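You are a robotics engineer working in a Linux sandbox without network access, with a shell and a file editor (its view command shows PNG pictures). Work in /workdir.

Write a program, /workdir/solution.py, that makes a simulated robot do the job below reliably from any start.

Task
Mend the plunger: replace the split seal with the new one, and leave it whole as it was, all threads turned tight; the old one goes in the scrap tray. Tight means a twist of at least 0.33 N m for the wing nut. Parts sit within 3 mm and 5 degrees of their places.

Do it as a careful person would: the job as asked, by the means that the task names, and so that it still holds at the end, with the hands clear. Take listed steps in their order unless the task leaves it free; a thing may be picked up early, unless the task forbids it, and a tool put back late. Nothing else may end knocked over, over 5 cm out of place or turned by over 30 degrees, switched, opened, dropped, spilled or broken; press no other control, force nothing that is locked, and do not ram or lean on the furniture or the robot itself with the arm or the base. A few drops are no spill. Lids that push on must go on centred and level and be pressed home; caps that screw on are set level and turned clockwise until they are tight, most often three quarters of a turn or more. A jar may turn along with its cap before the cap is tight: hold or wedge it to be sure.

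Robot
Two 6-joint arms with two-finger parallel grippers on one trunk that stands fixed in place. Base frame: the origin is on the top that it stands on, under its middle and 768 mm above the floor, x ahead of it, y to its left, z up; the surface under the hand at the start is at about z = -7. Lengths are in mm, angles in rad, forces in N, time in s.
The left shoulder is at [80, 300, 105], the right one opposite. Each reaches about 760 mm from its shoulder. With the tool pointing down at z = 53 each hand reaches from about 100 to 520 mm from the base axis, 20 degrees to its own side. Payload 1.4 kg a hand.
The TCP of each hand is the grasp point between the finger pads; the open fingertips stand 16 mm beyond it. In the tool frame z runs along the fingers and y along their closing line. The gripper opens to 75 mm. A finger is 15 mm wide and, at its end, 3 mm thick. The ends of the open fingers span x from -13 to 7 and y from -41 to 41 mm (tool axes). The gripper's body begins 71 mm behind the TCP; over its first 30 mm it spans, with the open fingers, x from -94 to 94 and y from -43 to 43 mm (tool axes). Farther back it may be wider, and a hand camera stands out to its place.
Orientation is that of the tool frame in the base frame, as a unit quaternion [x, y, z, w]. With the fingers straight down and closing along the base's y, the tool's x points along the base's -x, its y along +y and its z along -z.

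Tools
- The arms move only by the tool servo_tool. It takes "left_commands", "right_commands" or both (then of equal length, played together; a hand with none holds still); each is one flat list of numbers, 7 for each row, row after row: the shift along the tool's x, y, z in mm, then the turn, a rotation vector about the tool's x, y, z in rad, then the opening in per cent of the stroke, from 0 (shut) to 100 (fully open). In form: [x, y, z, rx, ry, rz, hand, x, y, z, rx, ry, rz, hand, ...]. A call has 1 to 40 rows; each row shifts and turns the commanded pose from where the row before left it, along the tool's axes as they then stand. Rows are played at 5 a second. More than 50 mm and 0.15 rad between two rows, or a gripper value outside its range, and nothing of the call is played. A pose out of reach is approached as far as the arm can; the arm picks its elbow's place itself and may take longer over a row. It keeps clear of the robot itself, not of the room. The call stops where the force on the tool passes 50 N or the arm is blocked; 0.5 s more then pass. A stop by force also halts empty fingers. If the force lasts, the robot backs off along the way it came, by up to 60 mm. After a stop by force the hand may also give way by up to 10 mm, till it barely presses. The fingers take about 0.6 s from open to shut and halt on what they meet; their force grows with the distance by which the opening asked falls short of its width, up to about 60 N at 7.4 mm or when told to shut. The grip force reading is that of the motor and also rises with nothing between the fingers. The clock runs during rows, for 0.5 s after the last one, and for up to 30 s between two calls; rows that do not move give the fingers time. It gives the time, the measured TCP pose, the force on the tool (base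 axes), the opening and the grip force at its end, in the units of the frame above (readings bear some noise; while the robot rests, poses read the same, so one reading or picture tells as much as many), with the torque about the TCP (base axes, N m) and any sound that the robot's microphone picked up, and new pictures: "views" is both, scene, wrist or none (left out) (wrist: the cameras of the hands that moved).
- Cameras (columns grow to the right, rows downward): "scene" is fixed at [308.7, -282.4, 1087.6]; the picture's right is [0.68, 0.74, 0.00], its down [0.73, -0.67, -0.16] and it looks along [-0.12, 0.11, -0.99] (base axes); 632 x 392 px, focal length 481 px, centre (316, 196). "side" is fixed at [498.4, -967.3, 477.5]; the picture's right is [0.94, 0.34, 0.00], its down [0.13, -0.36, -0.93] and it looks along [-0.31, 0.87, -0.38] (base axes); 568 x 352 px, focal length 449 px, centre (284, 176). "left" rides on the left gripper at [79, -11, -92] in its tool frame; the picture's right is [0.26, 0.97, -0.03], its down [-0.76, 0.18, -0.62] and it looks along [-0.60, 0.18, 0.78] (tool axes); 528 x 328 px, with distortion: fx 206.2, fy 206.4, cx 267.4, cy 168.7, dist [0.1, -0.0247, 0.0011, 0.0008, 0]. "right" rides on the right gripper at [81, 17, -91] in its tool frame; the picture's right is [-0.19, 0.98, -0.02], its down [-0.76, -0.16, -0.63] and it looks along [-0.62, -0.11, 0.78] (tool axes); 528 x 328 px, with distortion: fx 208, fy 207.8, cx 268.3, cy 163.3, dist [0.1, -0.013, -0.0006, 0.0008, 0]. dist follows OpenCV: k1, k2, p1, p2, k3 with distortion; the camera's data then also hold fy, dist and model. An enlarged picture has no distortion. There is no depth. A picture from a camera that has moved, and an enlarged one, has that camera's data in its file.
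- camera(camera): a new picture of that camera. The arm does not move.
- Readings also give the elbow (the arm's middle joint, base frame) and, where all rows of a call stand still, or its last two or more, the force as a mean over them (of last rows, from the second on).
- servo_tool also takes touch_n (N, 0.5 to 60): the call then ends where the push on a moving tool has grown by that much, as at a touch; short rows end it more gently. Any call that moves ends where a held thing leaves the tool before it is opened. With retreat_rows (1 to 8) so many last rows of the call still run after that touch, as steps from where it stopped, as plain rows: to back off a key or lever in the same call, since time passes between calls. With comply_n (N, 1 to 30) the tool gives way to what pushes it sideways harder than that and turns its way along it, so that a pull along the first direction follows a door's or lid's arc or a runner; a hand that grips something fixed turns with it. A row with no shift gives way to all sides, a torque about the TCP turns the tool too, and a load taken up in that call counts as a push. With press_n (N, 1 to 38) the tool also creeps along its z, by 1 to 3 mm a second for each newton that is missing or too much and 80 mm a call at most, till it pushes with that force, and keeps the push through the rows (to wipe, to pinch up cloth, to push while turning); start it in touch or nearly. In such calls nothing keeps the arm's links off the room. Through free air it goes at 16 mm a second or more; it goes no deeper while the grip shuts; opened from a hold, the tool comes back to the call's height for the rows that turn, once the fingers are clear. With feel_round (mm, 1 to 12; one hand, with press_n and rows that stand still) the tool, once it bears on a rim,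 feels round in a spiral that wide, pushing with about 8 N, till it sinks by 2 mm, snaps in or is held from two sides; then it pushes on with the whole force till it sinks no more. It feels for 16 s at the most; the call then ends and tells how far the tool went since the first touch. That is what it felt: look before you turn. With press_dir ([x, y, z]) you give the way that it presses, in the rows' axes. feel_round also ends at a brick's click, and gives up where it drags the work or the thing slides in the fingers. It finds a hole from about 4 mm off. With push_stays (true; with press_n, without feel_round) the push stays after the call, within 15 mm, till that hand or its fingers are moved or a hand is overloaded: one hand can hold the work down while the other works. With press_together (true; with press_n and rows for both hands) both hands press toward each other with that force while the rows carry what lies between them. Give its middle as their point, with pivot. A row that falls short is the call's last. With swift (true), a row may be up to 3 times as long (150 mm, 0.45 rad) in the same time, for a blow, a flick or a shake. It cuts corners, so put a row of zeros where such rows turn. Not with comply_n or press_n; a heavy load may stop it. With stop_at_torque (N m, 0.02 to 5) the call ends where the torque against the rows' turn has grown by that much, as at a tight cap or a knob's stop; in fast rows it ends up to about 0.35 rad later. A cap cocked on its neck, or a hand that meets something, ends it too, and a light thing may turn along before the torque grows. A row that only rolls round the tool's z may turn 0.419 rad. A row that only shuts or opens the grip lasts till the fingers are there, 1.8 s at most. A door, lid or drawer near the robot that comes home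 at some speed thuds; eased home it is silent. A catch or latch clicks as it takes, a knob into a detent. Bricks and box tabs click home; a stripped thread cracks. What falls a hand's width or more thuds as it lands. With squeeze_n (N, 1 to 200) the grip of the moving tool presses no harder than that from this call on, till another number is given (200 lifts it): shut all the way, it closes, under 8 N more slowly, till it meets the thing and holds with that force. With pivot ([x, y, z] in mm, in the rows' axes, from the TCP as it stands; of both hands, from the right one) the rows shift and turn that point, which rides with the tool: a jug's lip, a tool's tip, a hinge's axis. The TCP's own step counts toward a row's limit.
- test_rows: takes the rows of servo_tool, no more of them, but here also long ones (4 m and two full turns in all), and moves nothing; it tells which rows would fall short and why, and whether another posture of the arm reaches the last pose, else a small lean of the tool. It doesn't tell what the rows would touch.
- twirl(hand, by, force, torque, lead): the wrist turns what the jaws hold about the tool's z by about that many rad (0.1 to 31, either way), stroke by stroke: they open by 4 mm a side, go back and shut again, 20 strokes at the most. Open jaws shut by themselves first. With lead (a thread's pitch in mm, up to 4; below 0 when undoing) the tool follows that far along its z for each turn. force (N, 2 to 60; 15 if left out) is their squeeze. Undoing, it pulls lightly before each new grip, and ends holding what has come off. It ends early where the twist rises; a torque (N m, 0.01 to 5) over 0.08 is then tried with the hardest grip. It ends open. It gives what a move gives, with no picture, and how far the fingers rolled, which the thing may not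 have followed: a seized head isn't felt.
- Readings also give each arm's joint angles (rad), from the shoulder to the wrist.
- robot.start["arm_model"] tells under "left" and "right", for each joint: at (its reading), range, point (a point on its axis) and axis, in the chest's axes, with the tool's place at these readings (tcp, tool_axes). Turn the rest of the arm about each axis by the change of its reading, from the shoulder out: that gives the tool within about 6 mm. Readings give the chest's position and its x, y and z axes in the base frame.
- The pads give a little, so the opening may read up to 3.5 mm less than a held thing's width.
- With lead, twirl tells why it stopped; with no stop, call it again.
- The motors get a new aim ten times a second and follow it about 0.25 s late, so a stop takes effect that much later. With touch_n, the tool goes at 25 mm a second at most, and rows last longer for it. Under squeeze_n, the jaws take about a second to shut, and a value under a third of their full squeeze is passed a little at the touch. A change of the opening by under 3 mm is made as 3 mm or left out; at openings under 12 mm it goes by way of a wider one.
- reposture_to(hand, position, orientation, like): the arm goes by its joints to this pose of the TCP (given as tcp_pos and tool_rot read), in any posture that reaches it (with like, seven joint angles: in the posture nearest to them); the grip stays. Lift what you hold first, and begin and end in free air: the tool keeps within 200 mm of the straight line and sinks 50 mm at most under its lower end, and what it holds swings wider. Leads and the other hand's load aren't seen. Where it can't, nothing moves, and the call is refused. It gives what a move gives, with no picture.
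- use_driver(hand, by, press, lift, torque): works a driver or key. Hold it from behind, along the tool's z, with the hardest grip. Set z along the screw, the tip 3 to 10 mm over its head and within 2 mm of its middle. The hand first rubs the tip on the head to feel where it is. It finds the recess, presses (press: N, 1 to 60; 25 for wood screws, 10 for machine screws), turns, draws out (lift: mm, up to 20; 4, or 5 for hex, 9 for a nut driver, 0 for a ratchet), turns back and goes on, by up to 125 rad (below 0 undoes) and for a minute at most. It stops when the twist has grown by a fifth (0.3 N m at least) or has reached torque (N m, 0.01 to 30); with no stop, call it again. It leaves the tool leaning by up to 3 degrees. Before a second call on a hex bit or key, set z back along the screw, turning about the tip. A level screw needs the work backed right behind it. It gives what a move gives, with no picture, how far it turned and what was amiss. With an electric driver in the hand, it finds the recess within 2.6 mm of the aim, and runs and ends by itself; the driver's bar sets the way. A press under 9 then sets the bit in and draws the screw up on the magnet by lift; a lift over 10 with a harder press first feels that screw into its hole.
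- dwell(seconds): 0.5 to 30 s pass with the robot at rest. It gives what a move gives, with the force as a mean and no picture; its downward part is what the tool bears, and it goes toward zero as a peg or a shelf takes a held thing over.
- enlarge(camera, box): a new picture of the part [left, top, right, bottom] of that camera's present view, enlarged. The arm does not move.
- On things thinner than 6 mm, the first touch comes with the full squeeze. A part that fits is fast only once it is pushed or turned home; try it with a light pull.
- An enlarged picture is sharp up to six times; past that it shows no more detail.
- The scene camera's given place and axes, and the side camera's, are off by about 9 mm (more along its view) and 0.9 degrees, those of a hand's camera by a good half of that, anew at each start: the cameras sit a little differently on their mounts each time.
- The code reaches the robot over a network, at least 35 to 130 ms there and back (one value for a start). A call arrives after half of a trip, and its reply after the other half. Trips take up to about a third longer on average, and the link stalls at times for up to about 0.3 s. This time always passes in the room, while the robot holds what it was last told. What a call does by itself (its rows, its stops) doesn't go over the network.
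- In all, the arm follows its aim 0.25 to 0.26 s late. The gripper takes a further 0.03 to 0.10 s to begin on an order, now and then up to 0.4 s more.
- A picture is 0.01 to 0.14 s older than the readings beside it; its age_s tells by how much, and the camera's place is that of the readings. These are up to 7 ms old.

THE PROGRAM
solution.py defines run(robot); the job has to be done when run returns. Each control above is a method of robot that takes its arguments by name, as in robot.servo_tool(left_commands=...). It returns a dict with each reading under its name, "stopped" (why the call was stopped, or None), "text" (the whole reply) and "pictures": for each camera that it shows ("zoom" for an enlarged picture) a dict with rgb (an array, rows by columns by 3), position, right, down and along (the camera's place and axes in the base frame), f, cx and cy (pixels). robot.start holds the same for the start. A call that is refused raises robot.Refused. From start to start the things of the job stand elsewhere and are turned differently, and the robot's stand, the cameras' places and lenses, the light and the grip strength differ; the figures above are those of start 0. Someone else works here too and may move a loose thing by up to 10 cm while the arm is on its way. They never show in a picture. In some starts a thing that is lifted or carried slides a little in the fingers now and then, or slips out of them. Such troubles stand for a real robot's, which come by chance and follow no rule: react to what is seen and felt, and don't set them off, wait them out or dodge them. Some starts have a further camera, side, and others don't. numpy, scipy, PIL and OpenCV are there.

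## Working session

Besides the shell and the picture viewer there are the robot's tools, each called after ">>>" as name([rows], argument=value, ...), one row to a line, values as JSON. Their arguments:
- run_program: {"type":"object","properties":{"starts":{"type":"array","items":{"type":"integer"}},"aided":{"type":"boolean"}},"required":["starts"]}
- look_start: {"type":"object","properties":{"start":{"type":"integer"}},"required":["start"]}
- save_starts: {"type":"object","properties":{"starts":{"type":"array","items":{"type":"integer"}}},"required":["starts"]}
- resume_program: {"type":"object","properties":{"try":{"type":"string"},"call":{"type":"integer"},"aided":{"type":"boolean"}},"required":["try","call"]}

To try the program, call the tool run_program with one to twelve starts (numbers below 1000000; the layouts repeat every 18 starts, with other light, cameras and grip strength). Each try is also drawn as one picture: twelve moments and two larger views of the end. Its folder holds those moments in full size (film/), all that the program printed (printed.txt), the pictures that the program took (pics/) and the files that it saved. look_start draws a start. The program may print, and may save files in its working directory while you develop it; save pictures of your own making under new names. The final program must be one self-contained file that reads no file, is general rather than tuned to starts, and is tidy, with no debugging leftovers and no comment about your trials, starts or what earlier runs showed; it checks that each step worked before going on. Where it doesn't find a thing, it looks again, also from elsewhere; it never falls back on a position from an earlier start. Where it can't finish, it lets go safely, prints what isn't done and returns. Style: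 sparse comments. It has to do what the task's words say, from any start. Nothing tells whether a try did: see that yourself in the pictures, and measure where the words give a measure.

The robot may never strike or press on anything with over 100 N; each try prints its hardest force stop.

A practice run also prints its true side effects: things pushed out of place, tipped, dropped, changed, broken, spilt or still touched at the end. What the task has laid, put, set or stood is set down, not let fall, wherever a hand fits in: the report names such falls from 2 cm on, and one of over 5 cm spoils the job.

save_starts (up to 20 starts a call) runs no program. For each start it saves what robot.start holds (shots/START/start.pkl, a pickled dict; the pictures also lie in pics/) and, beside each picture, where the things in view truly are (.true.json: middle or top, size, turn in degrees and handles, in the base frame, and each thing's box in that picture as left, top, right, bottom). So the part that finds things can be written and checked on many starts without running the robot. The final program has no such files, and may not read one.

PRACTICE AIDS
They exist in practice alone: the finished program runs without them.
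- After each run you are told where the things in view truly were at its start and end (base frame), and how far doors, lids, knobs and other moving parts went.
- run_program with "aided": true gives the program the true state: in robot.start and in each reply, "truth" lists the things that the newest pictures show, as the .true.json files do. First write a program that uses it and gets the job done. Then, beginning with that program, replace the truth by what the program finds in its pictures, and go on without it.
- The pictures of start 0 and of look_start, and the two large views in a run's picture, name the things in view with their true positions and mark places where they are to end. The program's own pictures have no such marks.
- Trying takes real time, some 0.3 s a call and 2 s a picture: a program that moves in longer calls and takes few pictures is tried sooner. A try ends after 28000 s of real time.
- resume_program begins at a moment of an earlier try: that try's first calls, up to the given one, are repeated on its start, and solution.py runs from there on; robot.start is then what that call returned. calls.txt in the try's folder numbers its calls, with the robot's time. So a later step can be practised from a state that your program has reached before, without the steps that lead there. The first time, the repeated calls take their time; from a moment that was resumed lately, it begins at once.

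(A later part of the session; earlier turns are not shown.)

```bash
cd /workdir; d=$(ls -d runs/* | tail -1); echo $d; cut -c1-260 $d/log.txt | sed -e "s/'name': 'wing nut', //; s/'size': \[[^]]*\], //" | head -90
```

```text
runs/007_start14
   #1 t=1 begin<run n=2 p=[ 359.  -296.8  150.3] roll=-0 err=[1.9 -0.1 -0.2 | 0.0 -0.3 -0.2] F=[2.6 0.6 0.1] T=[-0.01 -0.01  0.01] w=75.0 g=0.0   
   #2 t=2 begin<run n=4 p=[ 261.8 -296.5  170.1] roll=-0 err=[1.8 0.3 0.1 | 0.0 -0.3 -0.1] F=[ 3.4 -0.1  0.8] T=[ 0.   -0.04  0.05] w=75.0 g=0.1   
   #3 t=4 begin<run n=8 p=[219.8 -68.6 141. ] roll=-0 err=[-0.2 -1.6 1.3 | -0.2 0.1 -0.4] F=[-2.2 -4.  -3.2] T=[ 0.   -0.02 -0.03] w=75.0 g=0.0   
fingers [3.8 2.2 -1.4 | -0.0 0.1 0.1] 0.8401084351383783 0.738562091503268
look tcp off [-2.8 3.8 -3.3 | 0.3 -0.8 -3.0] score 0.79 met 0.91 k 1.024 gap -0.1 ny -96 {'centre': [220.0, -67.0, 90.0], 'yaw': -96.0, 'tilt': 0, 'foot_top_z': [81.0, 98.0]}
  calib [-0.01 -0.1  -0.12 -0.48  0.44  1.49] [0.0 0.0 0.0 | 0.0 -0.0 0.0] [ 5.21 -1.22  1.04] 1.457731332713999 0.8652184358063171 0.8860253499731175
   #6 t=6 begin<run n=2 p=[224.7 -67.8 122.7] roll=-0 err=[-0.5 0.5 2.0 | -0.2 -0.4 -0.2] F=[-1.5 -1.8 -1.4] T=[-0.01  0.   -0.02] w=75.0 g=0.0   
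   #7 t=9 begin<run n=12 p=[226.7 -68.1 119.5] roll=80 err=[1.5 0.2 -1.2 | -0.1 -0.1 -0.1] F=[2.5 3.1 1.1] T=[ 0.    0.04 -0.03] w=75.0 g=0.0   
look tcp off [-0.1 -1.9 -0.4 | -0.3 -0.3 -0.2] score 0.80 met 0.88 k 1.025 gap -0.0 ny -94 {'centre': [220.0, -67.0, 90.0], 'yaw': -96.0, 'tilt': 0, 'foot_top_z': [81.0, 98.0]}
  calib [ 0.17 -0.26  0.06 -0.52  0.68  3.19] [-0.0 0.1 0.0 | -0.1 0.1 -0.0] [ 3.77 -0.62  0.79] 0.024122887705202975 0.86711033797012 0.888804887204033
   #10 t=12 begin<run n=12 p=[223.2 -67.3 121.1] roll=0 err=[-0.5 0.3 0.3 | -0.3 -0.2 0.3] F=[1.6 2.5 1. ] T=[0.   0.03 0.03] w=75.0 g=0.0   
   #11 t=16 begin<run n=12 p=[223.9 -66.9 120. ] roll=-80 err=[0.1 0.7 -0.8 | -0.3 0.0 0.2] F=[3.5 2.3 1.3] T=[0.05 0.   0.07] w=75.0 g=0.0   
look tcp off [-0.5 0.1 1.0 | 0.2 0.4 0.2] score 0.75 met 0.86 k 1.027 gap -0.2 ny -96 {'centre': [220.0, -67.0, 90.0], 'yaw': -96.0, 'tilt': 0, 'foot_top_z': [81.0, 98.0]}
  calib [ 0.12 -0.19  0.11 -0.65  0.49  2.87] [-0.0 0.1 0.0 | -0.0 0.2 -0.0] [ 3.92 -0.27  0.31] 0.24766543198550717 0.8654366503042902 0.8886192164794755
   #14 t=19 begin<run n=12 p=[223.8 -66.9 120.7] roll=-0 err=[-0.1 0.3 0.4 | 0.2 -0.2 -0.4] F=[2.2 3.1 2.5] T=[ 0.01  0.   -0.04] w=75.0 g=0.1   
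   #15 t=20 begin<run n=1 p=[223.9 -67.1 120.6] roll=-0 err=[-0.0 0.1 0.3 | 0.2 -0.1 -0.5] F=[ 0.7  0.4 -0.9] T=[-0.01  0.01 -0.03] w=75.0 g=0.0   
look tcp off [0.6 -0.4 -0.2 | -0.1 -0.1 -0.0] score 0.79 met 0.90 k 1.027 gap -0.2 ny -96 {'centre': [220.0, -67.0, 90.0], 'yaw': -96.0, 'tilt': 0, 'foot_top_z': [81.0, 98.0]}
  calib [ 0.1  -0.13  0.09 -0.7   0.51  2.71] [-0.0 0.1 0.0 | -0.0 0.2 -0.0] [ 4.12 -0.09  0.27] 0.3912034433608891 0.8647920081783559 0.8879658402261168
   #18 t=21 jaws<run n=2 p=[224.2 -67.6 119.6] roll=0 err=[-0.1 -0.4 -0.4 | -0.2 0.1 -0.2] F=[-0.1 -1.  -0.8] T=[-0.01  0.   -0.01] w=60.0 g=0.2   
   #19 t=23 turn<run n=4 p=[224.1 -65.9 118.5] roll=29 err=[-0.2 1.3 -1.5 | -0.3 0.0 -0.4] F=[2.7 3.8 1.7] T=[-0.06 -0.01 -0.04] w=60.0 g=0.0   
   #20 t=24 settle<run n=2 p=[224.1 -65.8 100.9] roll=29 err=[-0.0 1.3 1.9 | 0.2 -0.2 -0.1] F=[0.7 0.9 1.7] T=[ 0.    0.04 -0.02] w=60.0 g=0.0   
   #21 t=24 settle<run n=1 p=[223.4 -68.   96.7] roll=29 err=[-0.7 0.4 -0.4 | -0.2 -0.1 -0.2] F=[1.  0.2 0.7] T=[-0.01  0.01 -0.03] w=60.0 g=0.1   
   #22 t=25 settle<run n=1 p=[224.3 -67.2  99. ] roll=30 err=[-0.6 0.3 -0.4 | -0.1 -0.2 -0.3] F=[-1.3 -1.6 -1.1] T=[-0.02  0.   -0.02] w=60.0 g=0.1   
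look tcp off [-0.2 0.5 -0.4 | -0.4 -0.1 -0.0] score 0.79 met 0.89 k 1.027 gap -0.1 ny -96 {'centre': [220.0, -67.0, 90.0], 'yaw': -96.0, 'tilt': 0, 'foot_top_z': [81.0, 98.0]}
   #25 t=28 jaws<run n=2 p=[224.2 -66.9  99. ] roll=30 err=[-0.7 0.6 -0.4 | -0.1 -0.2 -0.1] F=[0.3 0.6 0.8] T=[-0.03  0.09 -0.02] w=16.0 g=26.1 {'squeeze_n': 30}  
   #27 t=30 turn<run n=5 p=[224.  -66.3  99.2] roll=58 err=[-0.1 0.7 -0.1 | -0.1 -0.1 -0.4] F=[1.3 1.8 1.3] T=[-0.11  0.03 -0.06] w=16.0 g=25.9   
   #28 t=31 turn<run n=4 p=[224.6 -66.7  99.2] roll=89 err=[0.5 0.3 -0.3 | -0.3 0.0 -0.7] F=[-0.4  0.4 -0.3] T=[ 0.12 -0.08 -0.07] w=16.0 g=26.2   
   #29 t=32 run<<module> n=1 p=[223.7 -67.5  99.3] roll=90 err=[-0.4 -0.5 -7.2 | -0.5 0.1 -0.4] F=[-1.5 -4.  -8.2] T=[ 0.11 -0.12 -0.05] w=16.0 g=25.9   
pull 0.09746492509498239
   #30 t=33 run<<module> n=1 p=[224.3 -66.3  99. ] roll=89 err=[0.2 0.7 -0.5 | -0.3 0.0 -0.4] F=[1.1 1.5 3.3] T=[-0.03  0.05  0.01] w=16.0 g=26.5   
   #31 t=34 jaws<run n=2 p=[223.9 -67.4  98.9] roll=90 err=[-0.2 -0.4 -0.6 | -0.3 0.0 -0.1] F=[ 0.4 -0.8 -1.1] T=[ 0.04  0.03 -0.01] w=59.6 g=0.1   
   #32 t=40 turn<run n=23 p=[223.5 -66.1  98.9] roll=-90 err=[-0.7 1.0 -0.7 | -0.3 -0.0 0.1] F=[-0.8  0.3  0.2] T=[ 0.02 -0.01  0.03] w=59.6 g=0.0   
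   #33 t=40 settle<run n=1 p=[223.2 -66.   98.9] roll=-90 err=[-0.9 1.1 -0.7 | -0.3 0.1 0.2] F=[0.3 0.7 0.6] T=[ 0.02 -0.01 -0.01] w=59.6 g=0.0   
   #34 t=41 settle<run n=1 p=[224.7 -66.7  98.9] roll=-90 err=[-0.3 1.5 -1.4 | -0.4 0.1 0.1] F=[ 0.3  1.1 -0.2] T=[ 0.03  0.01 -0.04] w=59.6 g=0.1   
   #35 t=42 settle<run n=1 p=[223.8 -67.2  99.7] roll=-90 err=[-0.7 1.3 -1.3 | -0.4 0.1 0.0] F=[ 0.   1.  -0.1] T=[ 0.   -0.02  0.02] w=59.6 g=0.0   
look tcp off [0.3 -0.3 0.7 | 0.0 0.0 0.2] score 0.78 met 0.87 k 1.028 gap -0.0 ny -36 {'centre': [220.0, -67.0, 90.0], 'yaw': -36.0, 'tilt': 0, 'foot_top_z': [81.0, 99.0]}
   #38 t=45 jaws<run n=2 p=[223.8 -66.9 100.6] roll=-90 err=[-0.7 1.6 -0.5 | -0.0 -0.2 0.0] F=[ 0.2 -0.7  0.3] T=[ 0.07 -0.04 -0.04] w=16.0 g=26.0 {'squeeze_n': 30}  
   #40 t=47 turn<run n=5 p=[223.  -66.3 100.9] roll=-63 err=[-1.1 0.8 1.0 | 0.2 -0.2 -1.0] F=[-1.  -1.7  0.1] T=[-0.14 -0.05 -0.05] w=16.0 g=26.2   
   #41 t=51 turn<run n=19 p=[223.9 -66.4 102.2] roll=89 err=[-0.1 0.6 1.0 | -0.4 -0.3 -0.8] F=[-0.7  1.8  0.8] T=[-0.02 -0.05 -0.04] w=16.0 g=26.0   
   #42 t=52 run<<module> n=1 p=[223.9 -67.4 102.8] roll=89 err=[-0.2 -0.4 -5.4 | -0.7 -0.1 -0.7] F=[-0.1 -2.1 -5.5] T=[ 0.01 -0.07 -0.09] w=16.0 g=26.2   
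pull 0.5957350168839071
   #43 t=53 run<<module> n=1 p=[224.2 -66.3 102.2] roll=89 err=[0.1 0.7 1.0 | -0.5 -0.2 -0.7] F=[0.5 1.7 1.5] T=[-0.04  0.02 -0.02] w=16.0 g=26.0   
   #44 t=54 jaws<run n=2 p=[223.3 -66.5 101.8] roll=90 err=[-0.8 0.5 0.6 | -0.5 -0.0 -0.2] F=[-0.4  1.   0.2] T=[-0.01 -0.02 -0.01] w=60.2 g=0.1   
   #45 t=59 turn<run n=23 p=[223.1 -64.  101.1] roll=-91 err=[-0.9 3.1 -0.1 | -0.3 -0.0 0.6] F=[3.2 2.  1.1] T=[-0.01  0.01  0.04] w=60.2 g=0.1   
   #46 t=60 settle<run n=1 p=[223.3 -65.  101. ] roll=-91 err=[-0.8 2.1 0.2 | -0.3 -0.0 0.2] F=[0.5 0.1 0.6] T=[ 0.02  0.06 -0.01] w=60.2 g=0.0   
   #47 t=61 settle<run n=1 p=[223.7 -66.5 100.5] roll=-91 err=[-1.3 2.6 -0.0 | -0.3 -0.1 0.2] F=[0.4 0.3 0.3] T=[-0.01  0.03 -0.03] w=60.2 g=0.0   
   #48 t=62 settle<run n=1 p=[224.7 -67.4 100.5] roll=-91 err=[-0.7 2.3 -0.3 | -0.5 -0.1 0.1] F=[0.5 0.7 0.2] T=[ 0.02 -0.04 -0.04] w=60.2 g=0.0   
   #49 t=62 settle<run n=1 p=[224.2 -67.  100.5] roll=-90 err=[-0.7 2.4 -0.5 | -0.7 -0.1 0.3] F=[ 1.  -0.5  0.3] T=[ 0.    0.   -0.04] w=60.2 g=0.0   
look tcp off [0.3 -0.6 0.6 | 0.2 -0.0 -0.0] score 0.78 met 0.89 k 1.028 gap 0.5 ny 144 {'centre': [220.0, -67.0, 91.0], 'yaw': 143.0, 'tilt': 0, 'foot_top_z': [82.0, 99.0]}
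   #52 t=66 jaws<run n=2 p=[224.2 -66.9 101.1] roll=-91 err=[-0.7 2.5 0.1 | -0.1 -0.1 0.1] F=[-0.7 -0.6  0.7] T=[ 0.03 -0.03 -0.06] w=16.0 g=25.8 {'squeeze_n': 30}  
   #54 t=67 turn<run n=5 p=[223.1 -66.3 101.4] roll=-63 err=[-1.0 0.8 0.5 | -0.2 0.1 -0.4] F=[-1.4 -1.   0. ] T=[-0.05 -0.06 -0.06] w=16.0 g=25.1   
   #55 t=72 turn<run n=19 p=[224.3 -66.2 102.5] roll=89 err=[0.2 0.8 0.3 | -0.5 -0.2 -0.8] F=[1.5 0.6 0.7] T=[ 0.05  0.02 -0.07] w=16.0 g=25.7   
   #56 t=72 run<<module> n=1 p=[223.6 -66.8 102.9] roll=89 err=[-0.5 0.2 -6.3 | -0.7 0.1 -0.7] F=[-0.9 -5.  -6.7] T=[ 0.16 -0.08 -0.05] w=16.0 g=25.6   
pull 0.3925697366166929
   #57 t=73 run<<module> n=1 p=[224.1 -66.  102.8] roll=89 err=[-0.0 1.0 0.6 | -0.8 0.0 -0.4] F=[1.7 2.1 2.3] T=[0.13 0.02 0.  ] w=16.0 g=25.6   
   #58 t=74 jaws<run n=2 p=[223.4 -65.5 102.2] roll=90 err=[-0.7 1.5 -0.0 | -0.4 0.1 -0.1] F=[1.2 0.8 0. ] T=[-0.05 -0.01 -0.02] w=60.4 g=0.1   
   #59 t=80 turn<run n=23 p=[222.3 -63.7 102.3] roll=-91 err=[-1.7 3.4 0.1 | -0.4 0.1 0.6] F=[-2.3 -2.6 -0.6] T=[ 0.02 -0.02  0.04] w=60.4 g=0.1   
   #60 t=80 settle<run n=1 p=[222.6 -63.6 102.2] roll=-91 err=[-1.5 3.5 0.8 | -0.3 -0.0 0.3] F=[1.1 1.2 0.2] T=[0.   0.   0.02] w=60.4 g=0.1   
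   #61 t=81 settle<run n=1 p=[224.2 -66.8 100.8] roll=-91 err=[-1.5 3.7 0.3 | -0.5 0.1 0.3] F=[2.8 3.2 0.6] T=[ 0.04 -0.01 -0.04] w=60.4 g=0.1   
   #62 t=82 settle<run n=1 p=[224.5 -66.4 101.4] roll=-90 err=[-1.1 4.4 0.3 | -0.4 -0.0 0.4] F=[-0.1  1.1  0.5] T=[-0.01 -0.03  0.02] w=60.4 g=0.1   
   #63 t=83 settle<run n=1 p=[224.4 -66.4 102.1] roll=-90 err=[-0.9 5.1 1.1 | -0.5 -0.2 0.5] F=[-0.8  1.2  0.6] T=[-0.01 -0.01 -0.01] w=60.4 g=0.1   
   #64 t=84 settle<run n=1 p=[224.1 -68.2 101.5] roll=-91 err=[-0.9 4.0 1.2 | -0.3 0.1 0.2] F=[0.5 0.5 0.5] T=[-0.02  0.02 -0.02] w=60.4 g=0.1   
look tcp off [-0.1 -0.4 0.8 | 0.0 -0.0 0.2] score 0.78 met 0.89 k 1.028 gap 1.2 ny 324 {'centre': [220.0, -67.0, 91.0], 'yaw': -37.0, 'tilt': 0, 'foot_top_z': [83.0, 100.0]}
   #67 t=87 jaws<run n=2 p=[224.5 -67.6 101.8] roll=-91 err=[-0.5 4.5 1.5 | 0.2 -0.3 0.4] F=[1.  2.5 1. ] T=[-0.08  0.11  0.03] w=16.0 g=26.4 {'squeeze_n': 30}  
   #69 t=88 turn<run n=5 p=[223.8 -66.4 102.2] roll=-63 err=[-0.3 0.7 0.7 | -0.4 -0.3 -0.4] F=[-2.7 -4.1 -0.1] T=[ 0.1  -0.12 -0.05] w=16.0 g=26.7   
   #70 t=93 turn<run n=19 p=[223.6 -66.  103.6] roll=89 err=[-0.5 1.0 0.7 | -0.8 0.0 -0.4] F=[-0.5 -0.4  0.1] T=[ 0.13 -0.09 -0.04] w=16.0 g=26.4   
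   #71 t=94 run<<module> n=1 p=[223.3 -66.7 104.3] roll=89 err=[-0.8 0.3 -5.6 | -1.4 0.3 -0.6] F=[ 3.3 -0.5 -4.2] T=[ 0.08 -0.02 -0.03] w=16.0 g=26.6   
pull 0.6909506834874861
   #72 t=94 run<<module> n=1 p=[223.7 -65.9 103.8] roll=89 err=[-0.4 1.1 0.9 | -1.0 0.1 -0.4] F=[0.4 1.2 0.5] T=[-0.01  0.03 -0.03] w=16.0 g=26.5   
   #73 t=95 jaws<run n=2 p=[223.1 -64.2 104.1] roll=89 err=[-1.0 2.8 1.2 | -0.4 -0.1 -0.2] F=[1.4 1.  0.5] T=[-0.02 -0.01  0.03] w=59.6 g=0.0   
   #74 t=101 turn<run n=23 p=[223.3 -62.5 104.3] roll=-90 err=[-0.8 4.6 1.4 | -0.3 0.1 0.6] F=[1.1 1.3 0.5] T=[ 0.01 -0.01  0.06] w=59.6 g=0.0   
   #75 t=101 settle<run n=1 p=[222.8 -63.1 103.4] roll=-91 err=[-1.3 4.0 1.4 | -0.3 -0.0 0.5] F=[3.1 3.6 1.4] T=[-0.02  0.02  0.01] w=59.6 g=0.0   
   #76 t=102 settle<run n=1 p=[223.  -66.5 101.3] roll=-90 err=[-2.4 4.5 0.6 | -0.3 -0.1 0.5] F=[ 1.  -0.4  0.6] T=[0.   0.01 0.03] w=59.6 g=0.1   
   #77 t=103 settle<run n=1 p=[223.8 -67.3 101.3] roll=-90 err=[-2.8 4.3 0.0 | -0.5 -0.1 0.6] F=[-0.7 -1.1 -0.4] T=[-0.02 -0.02 -0.01] w=59.6 g=0.1   
look tcp off [0.1 -0.3 0.8 | 0.2 0.0 0.1] score 0.78 met 0.88 k 1.028 gap 1.8 ny 504 {'centre': [220.0, -67.0, 92.0], 'yaw': 143.0, 'tilt': 0, 'foot_top_z': [83.0, 101.0]}
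   #80 t=106 jaws<run n=2 p=[224.4 -66.8 102.2] roll=-90 err=[-2.2 4.8 0.8 | -0.3 -0.1 0.4] F=[-0.7 -0.5 -0.1] T=[ 0.08 -0.03 -0.01] w=16.0 g=26.1 {'squeeze_n': 30}  
   #82 t=108 turn<run n=5 p=[223.  -66.1 102.6] roll=-62 err=[-1.1 1.0 0.4 | -0.7 -0.3 -0.1] F=[-2.9 -3.1 -0.5] T=[ 0.   -0.08 -0.03] w=16.0 g=26.0   
   #83 t=112 turn<run n=19 p=[223.9 -65.8 104.3] roll=89 err=[-0.1 1.2 0.8 | -1.0 -0.3 -0.6] F=[1.9 2.4 0.8] T=[-0.11  0.08 -0.04] w=16.0 g=26.3   
   #84 t=113 run<<module> n=1 p=[223.6 -66.5 104.3] roll=89 err=[-0.4 0.5 -6.2 | -1.4 -0.1 -0.6] F=[ 0.3 -3.6 -4.7] T=[ 0.04 -0.09 -0.03] w=16.0 g=26.4   
pull -0.004455921917056571
   #85 t=114 run<<module> n=1 p=[223.6 -65.9 104.2] roll=89 err=[-0.4 1.1 0.7 | -0.9 -0.3 -0.6] F=[1.9 1.3 1.2] T=[-0.04  0.03 -0.03] w=16.0 g=26.6   
   #86 t=115 jaws<run n=2 p=[222.4 -64.9 104.1] roll=89 err=[-1.6 2.1 0.6 | -0.9 -0.4 -0.1] F=[1.4 0.3 1.4] T=[-0.01 -0.07  0.02] w=60.0 g=0.0   
   #87 t=120 turn<run n=23 p=[222.3 -62.5 105.3] roll=-91 err=[-1.8 4.6 1.8 | -0.2 -0.2 0.3] F=[3.2 4.3 1.9] T=[-0.01  0.04  0.06] w=60.0 g=0.0   
   #88 t=121 settle<run n=1 p=[222.1 -63.  103.8] roll=-92 err=[-2.0 4.1 1.1 | -0.3 -0.1 0.1] F=[-1.2 -2.8 -1.1] T=[0.03 0.   0.01] w=60.0 g=0.2   
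   #89 t=122 settle<run n=1 p=[224.  -66.  102.8] roll=-91 err=[-2.2 5.1 1.4 | -0.4 0.0 0.1] F=[2.1 2.2 1. ] T=[-0.01 -0.01 -0.01] w=60.0 g=0.1   
   #90 t=123 settle<run n=1 p=[223.9 -67.2 102.4] roll=-91 err=[-2.4 5.0 1.2 | -0.6 0.1 0.1] F=[0.8 2.  1.1] T=[ 0.    0.05 -0.02] w=60.0 g=0.0   
look tcp off [-0.3 -0.1 0.7 | 0.0 -0.1 0.1] score 0.77 met 0.87 k 1.028 gap 2.4 ny 684 {'centre': [220.0, -67.0, 93.0], 'yaw': -37.0, 'tilt': 0, 'foot_top_z': [84.0, 101.0]}
   #93 t=126 jaws<run n=2 p=[224.3 -66.7 103.4] roll=-91 err=[-2.0 5.5 2.1 | -0.1 -0.1 0.2] F=[0.5 0.6 0.4] T=[-0.01  0.07  0.  ] w=16.0 g=26.5 {'squeeze_n': 30}  
   #95 t=128 turn<run n=5 p=[222.8 -65.9 103.8] roll=-63 err=[-1.3 1.2 1.0 | -0.9 -0.4 -0.4] F=[ 1.6  0.  -0.2] T=[ 0.11  0.04 -0.02] w=16.0 g=25.9   
   #96 t=132 turn<run n=19 p=[223.9 -65.9 105.1] roll=89 err=[-0.1 1.1 1.0 | -1.4 -0.4 -0.6] F=[1.7 2.8 0.8] T=[ 0.09 -0.12 -0.12] w=16.0 g=26.4   
```

```bash
cd /workdir && ls && wc -l src/* exp/* tools/* && cat src/a0_debug.py src/a_math.py
```

```text
exp
pics
runs
shots
solution.py
src
start0
tools
view
   35 src/a0_debug.py
   69 src/a_math.py
  240 src/b_edges.py
   56 src/c_shapes.py
  172 src/d_arm.py
   45 exp/base.py
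   26 exp/e1.py
   34 exp/e2.py
   79 exp/e3.py
   30 exp/kin.py
   45 tools/dims.py
   25 tools/fing.py
   23 tools/kinfit.py
   16 tools/lib.py
    7 tools/logs.py
    1 tools/mk.sh
   16 tools/montage.py
   11 tools/t1.py
   20 tools/t2.py
   19 tools/t3.py
   19 tools/t4.py
   14 tools/t5.py
    9 tools/t6.py
   16 tools/truths.py
 1027 total
import pickle as _pk, os as _os, time as _time
_LOG=[]; _F=[]
def say(*a):
    if not _F: _F.append(open('log.txt','w'))
    import numpy as np
    np.set_printoptions(precision=2, suppress=True, linewidth=220)
    print(*a,file=_F[0],flush=True)
def six(g): return f"[{g[0]:.1f} {g[1]:.1f} {g[2]:.1f} | {g[3]/DEG:.1f} {g[4]/DEG:.1f} {g[5]/DEG:.1f}]"
def trace(a,n,o):
    import sys
    f=sys._getframe(1); names=[]
    while f and len(names)<2:
        if f.f_code.co_name not in('send','follow','move'): names.append(f.f_code.co_name)
        f=f.f_back
    r=a.reply; known=('time_s','left_','right_','chest','left joints','right joints','stopped')
    extra=' / '.join(l for l in r['text'].split('\n') if not l.startswith(known))
    say(f"   #{_CALLS[0]} t={r['time_s']:.0f} {'<'.join(names)} n={n} p={a.T[:3,3].round(1)} roll={a.roll(a.T)/DEG:.0f} err={six(gap(a.aim,a.read))} F={a.force} T={a.torque} w={a.width} g={r[a.side+'_grip_force']} {o or ''} {r['stopped'] or ''} {extra}")
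_CALLS=[0]
class Spy:
    def __init__(s,r): s._r=r; s.start=r.start; s.Refused=r.Refused; s.truth={t['name']:t for t in r.start.get('truth',[])}
    def __getattr__(s,k):
        f=getattr(s._r,k)
        def g(**kw):
            _CALLS[0]+=1; r=f(**kw)
            s.truth.update({t['name']:t for t in r.get('truth') or []})
            return r
        return g
def keep(tag,**kw):
    with open('keep.pkl','ab') as f: _pk.dump((tag,_CALLS[0],kw),f)
def shot(tag,view,eye,bodies,screens=()):
    im=(255*(view.rgb/255)**.75).astype(np.uint8)
    if bodies:
        e=Outline(view,eye,bodies,screens)
        for u,kind in zip(e.pixels,e.kinds): cv2.circle(im,tuple(np.rint(u*16).astype(int).tolist()),12,[(0,255,0),(255,0,0),(0,120,255),(255,0,255)][kind],-1,cv2.LINE_AA,4)
    _LOG.append(1); cv2.imwrite(f'v{len(_LOG):03d}_{_CALLS[0]}_{tag}.jpg',im[...,::-1],[cv2.IMWRITE_JPEG_QUALITY,93])
import cv2
import numpy as np
from scipy.spatial.transform import Rotation

X, Y, Z = np.eye(3)
DEG = np.pi / 180


def unit(v):
    return v / (np.linalg.norm(v, axis=-1, keepdims=True) + 1e-12)


def norm(v):
    return float(np.linalg.norm(v))


def wrap(angle, period=2 * np.pi):
    return (angle + period / 2) % period - period / 2


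def rot(v):
    return cv2.Rodrigues(np.asarray(v, float))[0]


def rotvec(R):
    return Rotation.from_matrix(R[:3, :3]).as_rotvec()


def pose(p=(0, 0, 0), R=np.eye(3)):
    T = np.eye(4)
    T[:3, :3], T[:3, 3] = R, p
    return T


def spin(angle):
    return pose(R=rot(Z * angle))


def inv(T):
    return pose(-T[:3, :3].T @ T[:3, 3], T[:3, :3].T)


def apply(T, P):
    return np.asarray(P) @ T[:3, :3].T + T[:3, 3]


def nudge(T, d):
    """Shift T by d[:3] and turn it about its own origin by d[3:], both in the outer axes."""
    d = np.r_[d, np.zeros(6 - len(d))]
    return pose(T[:3, 3] + d[:3], rot(d[3:]) @ T[:3, :3])


def gap(A, B):
    """The nudge that takes A to B."""
    return np.r_[B[:3, 3] - A[:3, 3], rotvec(B[:3, :3] @ A[:3, :3].T)]


def heading(T):
    return np.arctan2(T[1, 0], T[0, 0])


def slope(T):
    return np.arccos(np.clip(T[2, 2], -1, 1))


def swing(a, b):
    """The shortest rotation vector from direction a to direction b."""
    c = np.cross(a, b)
    return unit(c) * np.arctan2(norm(c), a @ b)
```

```bash
cd /workdir && cat src/b_edges.py src/c_shapes.py
```

```text
# ---------------------------------------------------------------- shapes and their edges in pictures

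ANY, WARM, COOL, DARK = range(4)  # how the inner side of an outline differs from what lies behind it
CONTRAST = np.array([[0, 0, 0], [0, 0.9, 0.7], [0, -0.9, -0.7], [-1, 0, 0]], np.float32)


class Shape:
    """Edges to look for in pictures, and the solids that hide them."""

    def __init__(self):
        self.table = np.zeros((0, 14))
        self.drums, self.solids = [], []

    def add(self, P, along, face1, face2, kind, crease):
        columns = [np.broadcast_to(c, P.shape) for c in (P, along, face1, face2)]
        self.table = np.vstack([self.table, np.c_[np.hstack(columns), np.tile([kind, crease], (len(P), 1))]])

    def lathe(self, profile, kind=ANY):
        """A solid about the z axis; profile lists (radius, height, edge points) anticlockwise."""
        corners = np.array(profile, float)[:, :2]
        sides = np.roll(corners, -1, 0) - corners
        faces = unit(sides[:, ::-1] * [1, -1])
        for k, (r, z, n) in enumerate(profile):
            a = np.linspace(0, 2 * np.pi, n, endpoint=False)
            out = np.c_[np.cos(a), np.sin(a), 0 * a]
            self.add(r * out + z * Z, np.cross(Z, out), *(f[0] * out + f[1] * Z for f in faces[[k - 1, k]]), kind, 1)
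            if sides[k, 1] > 7 and (n or profile[k + 1][2]):
                self.drums.append((corners[k], sides[k], kind))
        section = cv2.fillPoly(np.zeros((600, 200), np.uint8), [np.rint(corners * 4 + [0, 4]).astype(np.int32)], 1)
        self.solids.append(lambda P: section[np.clip(P[..., 2] * 4 + 4.5, 0, 599).astype(int), np.minimum(
            np.hypot(P[..., 0], P[..., 1]) * 4 + 0.5, 199).astype(int)] > 0)
        return self

    def prism(self, foot, top, counts=(0, 0, 0), kind=ANY):
        """A convex solid between two anticlockwise polygons; counts are edge points for foot, top and sides."""
        foot, top = np.array(foot, float), np.array(top, float)
        up = unit(np.cross(foot[1] - foot[0], foot[2] - foot[1]))
        faces = unit(np.cross(np.roll(foot, -1, 0) - foot, top - foot))
        for ring, cap, n in zip((foot, top), (-up, up), counts):
            for a, b, face in zip(ring, np.roll(ring, -1, 0), faces):
                self.add(np.linspace(a, b, n + 2)[1:-1], unit(b - a), cap, face, kind, 0)
        for k, (a, b) in enumerate(zip(foot, top)):
            self.add(np.linspace(a, b, counts[2] + 2)[1:-1], unit(b - a), faces[k - 1], faces[k], kind, 0)
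        planes = np.vstack([faces, -up, up])
        levels = (planes * np.vstack([foot, foot[0], top[0]])).sum(1)
        self.solids.append(lambda P: (P @ planes.T < levels).all(-1))
        return self

    def edges(self, eye):
        """Points, tangents, outward directions, kinds, and which points face an eye at that place."""
        P, along, face1, face2, rest = np.split(self.table, [3, 6, 9, 12], axis=1)
        front1, front2 = (((eye - P) * face).sum(1) > 0 for face in (face1, face2))
        rim = front1 != front2
        parts = [(P, along, face1 + face2, np.where(rim, rest[:, 0], ANY), rim | (front1 & (rest[:, 1] > 0)))]
        for corner, side, kind in self.drums:
            rz = np.linspace(corner, corner + side, 7)[1:-1]
            share = (corner[0] + side[0] / side[1] * (eye[2] - corner[1])) / (np.hypot(*eye[:2]) + 1e-9)
            for sign in (-1, 1):
                a = np.arctan2(eye[1], eye[0]) + sign * np.arccos(np.clip(share, -1, 1))
                out = np.tile([np.cos(a), np.sin(a), 0], (5, 1))
                parts.append((rz[:, :1] * out + rz[:, 1:] * Z, unit(side[0] * out + side[1] * Z), out,
                              np.full(5, kind), np.full(5, abs(share) < 0.9)))
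        return [np.concatenate(column) for column in zip(*parts)]


class Body:
    def __init__(self, shape, T, scale=(1, 1, 1)):
        self.shape, self.out = shape, T @ np.diag([*scale, 1])
        self.back = np.linalg.inv(self.out)

    def edges(self, eye):
        P, along, outward, kinds, facing = self.shape.edges(apply(self.back, eye[:3, 3]))
        return apply(self.out, P), along @ self.out[:3, :3].T, outward @ self.out[:3, :3].T, kinds, facing

    def holds(self, P):
        local = apply(self.back, P)
        return np.any([inside(local) for inside in self.shape.solids], axis=0)


def in_sight(P, eye, bodies):
    steps = np.r_[1.2, np.arange(2.5, 60, 2), np.arange(62, 150, 4)]
    march = P[:, None] + unit(eye[:3, 3] - P)[:, None] * steps[:, None]
    free = np.ones(len(P), bool)
    for body in bodies:
        if body.shape.solids:
            free[free] = ~body.holds(march[free]).any(1)
    return free


class View:
    """An enlarged picture, which has no distortion; T is the pose given for its camera."""

    def __init__(self, picture):
        axes = np.array([picture[k] for k in ("right", "down", "along")]).T
        self.T = pose(picture["position"], Rotation.from_matrix(axes).as_matrix())
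        self.f, self.centre = picture["f"], np.array([picture["cx"], picture["cy"]]) - 0.5
        self.rgb = np.ascontiguousarray(picture["rgb"], np.uint8)
        self.size = np.array(self.rgb.shape[1::-1])
        r, g, b = cv2.split(np.log(cv2.GaussianBlur(self.rgb.astype(np.float32), (0, 0), 0.8) + 40))
        self.tones = cv2.merge([(r + g + b) / 3, r - g, (r + g) / 2 - b])

    def project(self, eye, P):
        local = apply(inv(eye), P)
        return self.centre + self.f * local[..., :2] / np.maximum(local[..., 2:], 1)

    def rays(self, eye, pixels):
        flat = (np.asarray(pixels, float) - self.centre) / self.f
        return np.concatenate([flat, np.ones_like(flat[..., :1])], -1) @ eye[:3, :3].T

    def on_level(self, eye, pixels, z):
        rays = self.rays(eye, pixels)
        return eye[:3, 3] + rays * (z - eye[2, 3]) / np.minimum(rays[..., 2:], -1e-3)

    def shows(self, pixels, margin=3):
        return ((pixels >= margin) & (pixels < self.size - margin)).all(-1)

    def steps_across(self, edge, reach):
        """Offsets and strengths of the four clearest steps in tone along each normal of an outline."""
        offsets = np.arange(-reach - 2, reach + 3)
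        line = edge.pixels[:, None] + offsets[:, None] * edge.normals[:, None]
        aside = (edge.normals[:, ::-1] * [-1, 1])[:, None]
        tones = sum(cv2.remap(self.tones, (line + k * aside).astype(np.float32), None, cv2.INTER_LINEAR,
                              borderMode=cv2.BORDER_REPLICATE) for k in (-2.4, -1.2, 0, 1.2, 2.4)) / 5
        fall = tones[:, :-2] - tones[:, 2:]
        rise = np.where(edge.kinds[:, None] == ANY, np.linalg.norm(fall, axis=2),
                        2 * (fall * CONTRAST[edge.kinds][:, None]).sum(2))
        before, here, after = rise[:, :-2], rise[:, 1:-1], rise[:, 2:]
        peaks = np.where((here >= before) & (here > after) & (here > 0.03), here, 0)
        exact = offsets[2:-2] + 0.5 * (after - before) / np.maximum(2 * here - before - after, 1e-6)
        best = np.argsort(-peaks, axis=1)[:, :4]
        return np.take_along_axis(exact, best, 1), np.take_along_axis(peaks, best, 1)

    def edge_maps(self, kinds, slack):
        """By kind and by sixteen directions, how clear such an edge lies within slack pixels; at half size."""
        tones = cv2.GaussianBlur(self.tones, (0, 0), 0.7)
        gx, gy = (cv2.Sobel(tones, -1, k, 1 - k, scale=0.25)[::2, ::2] for k in (1, 0))
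        disc = cv2.getStructuringElement(cv2.MORPH_ELLIPSE, (2 * int(round(slack / 2.5)) + 1,) * 2)
        maps = np.zeros((4, 16, *gx.shape[:2]), np.float32)
        for kind in set(kinds):
            if kind == ANY:
                xx, yy, xy = (gx * gx).sum(2), (gy * gy).sum(2), (gx * gy).sum(2)
                size, facing, period = np.sqrt(xx + yy), 0.5 * np.arctan2(2 * xy, xx - yy), np.pi
            else:
                u, v = -gx @ CONTRAST[kind], -gy @ CONTRAST[kind]
                size, facing, period = 2 * np.hypot(u, v), np.arctan2(v, u), 2 * np.pi
            clear = np.clip((size - 0.025) / 0.12, 0, 1)
            for k in range(16):
                near = clear * np.clip(1.3 - np.abs(wrap(facing - k * np.pi / 8, period)) / 0.4, 0, 1)
                maps[kind, k] = cv2.GaussianBlur(cv2.dilate(near.astype(np.float32), disc), (0, 0), slack / 4 + 0.3)
        return maps


class Outline:
    """The edge points of some bodies that a view shows; grain is in millimetres a pixel."""

    def __init__(self, view, eye, bodies, screens=()):
        P, along, outward, kinds, facing = (np.concatenate(part) for part in zip(*(b.edges(eye) for b in bodies)))
        pixels, depth = view.project(eye, P), apply(inv(eye), P)[:, 2]
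        index = np.flatnonzero(facing & view.shows(pixels) & (depth > 20))
        index = index[in_sight(P[index] + 0.4 * unit(outward[index]), eye, [*bodies, *screens])]
        along, outward = (view.project(eye, P[index] + 0.1 * v[index]) - pixels[index] for v in (along, outward))
        normals = unit(along)[:, ::-1] * [-1, 1]
        self.normals = normals * np.where((normals * outward).sum(1) < 0, -1, 1)[:, None]
        self.view, self.index, self.pixels = view, index, pixels[index]
        self.kinds, self.grain = kinds[index].astype(int), depth[index] / view.f


def outlines(stage, spread, x):
    """The outlines of stage(x), each with the slopes of its pixels against x, in units of the spread."""
    shifted = [stage(x + 1e-3 * step) for step in np.diag(spread)]
    found = []
    for k, setting in enumerate(stage(x)):
        edge = Outline(*setting)
        if len(edge.index) > 5:
            moved = [view.project(eye, np.vstack([b.edges(eye)[0] for b in bodies])[edge.index])
                     for view, eye, bodies, _ in (other[k] for other in shifted)]
            found.append((edge, (np.array(moved) - edge.pixels) / 1e-3))
    return found


def search(stage, spread, x=None, slacks=(5, 2.5, 1.2), tries=1500):
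    """A rough x for fit(), by a seeded random search over the edge maps; also returns its score."""
    spread = np.asarray(spread, float)
    x = np.zeros(len(spread)) if x is None else np.array(x, float)
    dice = np.random.default_rng(0)
    crowd = x / spread + dice.normal(size=(3 * tries, len(x))) * np.linspace(0.3, 1.4, 3 * tries)[:, None]
    score = 0.0
    for slack in slacks:
        parts = [(edge, slopes.astype(np.float32), edge.view.edge_maps(edge.kinds, slack / np.median(edge.grain)))
                 for edge, slopes in outlines(stage, spread, x)]
        if not parts:
            break
        for _ in range(4):
            total = np.zeros(len(crowd))
            for edge, slopes, maps in parts:
                u, v = ((edge.pixels[:, k].astype(np.float32) + (crowd - x / spread).astype(np.float32)
                         @ slopes[..., k] + 1).astype(np.int32) >> 1 for k in (0, 1))
                rows, columns = maps.shape[2:]
                inside = (u >= 0) & (u < columns) & (v >= 0) & (v < rows)
                facing = np.rint(np.arctan2(edge.normals[:, 1], edge.normals[:, 0]) * 8 / np.pi).astype(int) % 16
                cells = ((edge.kinds * 16 + facing) * rows + v) * columns + u
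                total += np.where(inside, maps.take(cells, mode="clip"), 0.35).sum(1)
            total /= sum(len(edge.index) for edge, _, _ in parts)
            order = np.argsort(0.002 * (crowd ** 2).sum(1) - total)[:50]
            elite, score = crowd[order], float(total[order[0]])
            a, b, c = elite[dice.integers(50, size=(3, tries))]
            crowd = np.vstack([elite, a + (b - c) * dice.uniform(0.1, 0.9, (tries, 1))])
        x = crowd[0] * spread
    return x, score


def fit(stage, spread, x=None, reaches=(1.6, 0.9, 0.5)):
    """Find the x, about zero with the given spread, for which stage(x) lies on the pictures' edges.

    stage(x) lists (view, camera pose, bodies, screening bodies).
    Returns x, the share of the edge points that were met, and their number."""
    spread = np.asarray(spread, float)
    x = np.zeros(len(spread)) if x is None else np.array(x, float)
    for reach in reaches:
        parts = []
        for edge, slopes in outlines(stage, spread, x):
            width = np.maximum(reach / edge.grain, 1.2 + reach)
            parts.append(((slopes * edge.normals).sum(2).T, width, *edge.view.steps_across(edge, int(width.max()) + 2)))
        if not parts:
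            return x, 0.0, 0
        slopes, width, offsets, strength = (np.concatenate(part) for part in zip(*parts))
        strength = strength / (strength + 0.1)
        step, rows = np.zeros(len(x)), np.arange(len(width))
        for narrowing in (1, 1, 1, 0.8, 0.8, 0.6, 0.6, 0.6):
            misses = offsets - (slopes @ step)[:, None]
            trust = strength / (1 + (misses / (0.7 * narrowing * width[:, None])) ** 2) ** 2
            pick = trust.argmax(1)
            weight = trust[rows, pick] / (0.7 * width) ** 2
            step = np.linalg.solve(slopes.T @ (slopes * weight[:, None]) + np.eye(len(x)),
                                   slopes.T @ (weight * offsets[rows, pick]) - x / spread)
        x += step * spread
        met = (np.abs(misses[rows, pick]) < 0.6 * width) & (strength[rows, pick] > 0.3)
    return x, float(met.mean()), len(met)


# ---------------------------------------------------------------- the things, at a nominal size

OBLONG = np.array([[1, 1, 1], [-1, 1, 1], [-1, -1, 1], [1, -1, 1.0]])
TIP = 16.0
STROKE = 75.0
STUD_TOP = 109.1


def stand_shape():
    shape = Shape().prism(OBLONG * [68.85, 41.9, 1.7], OBLONG * [68.85, 41.9, 10.5], (24, 24, 0), WARM)
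    a = np.arange(6) * np.pi / 3
    head = 6.15 * np.c_[-np.sin(a), np.cos(a), 0 * a]
    for bolt in OBLONG * [55.7, 28.85, 0]:
        shape.prism(bolt + head + 12 * Z, bolt + head + 15.3 * Z, (3, 3, 0), COOL)
    shape.prism(OBLONG * [31.6, 20.9, 11], OBLONG * [31.6, 20.9, 27.7], (8, 8, 0), COOL)
    return shape.lathe([(0, 28, 0), (10, 28, 0), (11, 41, 0), (25, 63, 0), (25, 68, 0), (8.5, 68, 0), (8.5, 90, 0),
                        (4.65, 93, 0), (4.65, 107, 0), (4.65, STUD_TOP, 16), (0, STUD_TOP, 0)])


def seal_shape(kind):
    return Shape().lathe([(9.3, 0, 0), (26.4, 1.4, 40), (27.8, 16.2, 60), (25.25, 16.2, 60), (23.9, 3.5, 0),
                          (9.3, 3.5, 28)], kind)


def follower_shape():
    return Shape().lathe([(9, 0, 0), (22.9, 0.5, 40), (22.9, 4.5, 48), (15, 5, 0), (15, 24.5, 40), (9, 25, 28)], WARM)


def nut_shape():
    shape = Shape().lathe([(5.6, 0.4, 0), (10.15, 0.4, 32), (10.15, 10.8, 32), (5.6, 10.8, 20)])
    wing = np.array([(8, 0, 2), (16.7, 0, 4.7), (21.95, 0, 12.2), (21.3, 0, 16.1), (19.55, 0, 18.85), (13, 0, 19.05),
                     (8, 0, 9)])
    for flip in ([1, 1, 1], [-1, -1, 1]):
        shape.prism((wing + 2.45 * Y) * flip, (wing - 2.45 * Y) * flip, (4, 4, 3))
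    return shape


def finger_shape(side):
    shape = Shape()
    sections = [(-61.3, -50.3, 6.85, 21.4), (-27.1, -25.2, 6.5, 7.6), (-13.4, -16.5, 6.5, 5.15),
                (-1, -5.3, 6.75, 2.7), (0, -3.9, 6.3, 2.55)]
    rings = [np.array([[back, 0, z], [front, 0, z], [front, side * thick, z], [back, side * thick, z]])[::side]
             + TIP * Z for z, back, front, thick in sections]
    for foot, top, counts in zip(rings, rings[1:], [(0, 0, 12), (0, 0, 14), (0, 0, 12), (0, 4, 3)]):
        shape.prism(foot, top, counts, DARK)
    return shape


STAND = stand_shape()
FINGERS = {side: finger_shape(side) for side in (1, -1)}


def fingers(T, width):
    return [Body(shape, T @ pose(side * width / 2 * Y)) for side, shape in FINGERS.items()]
```

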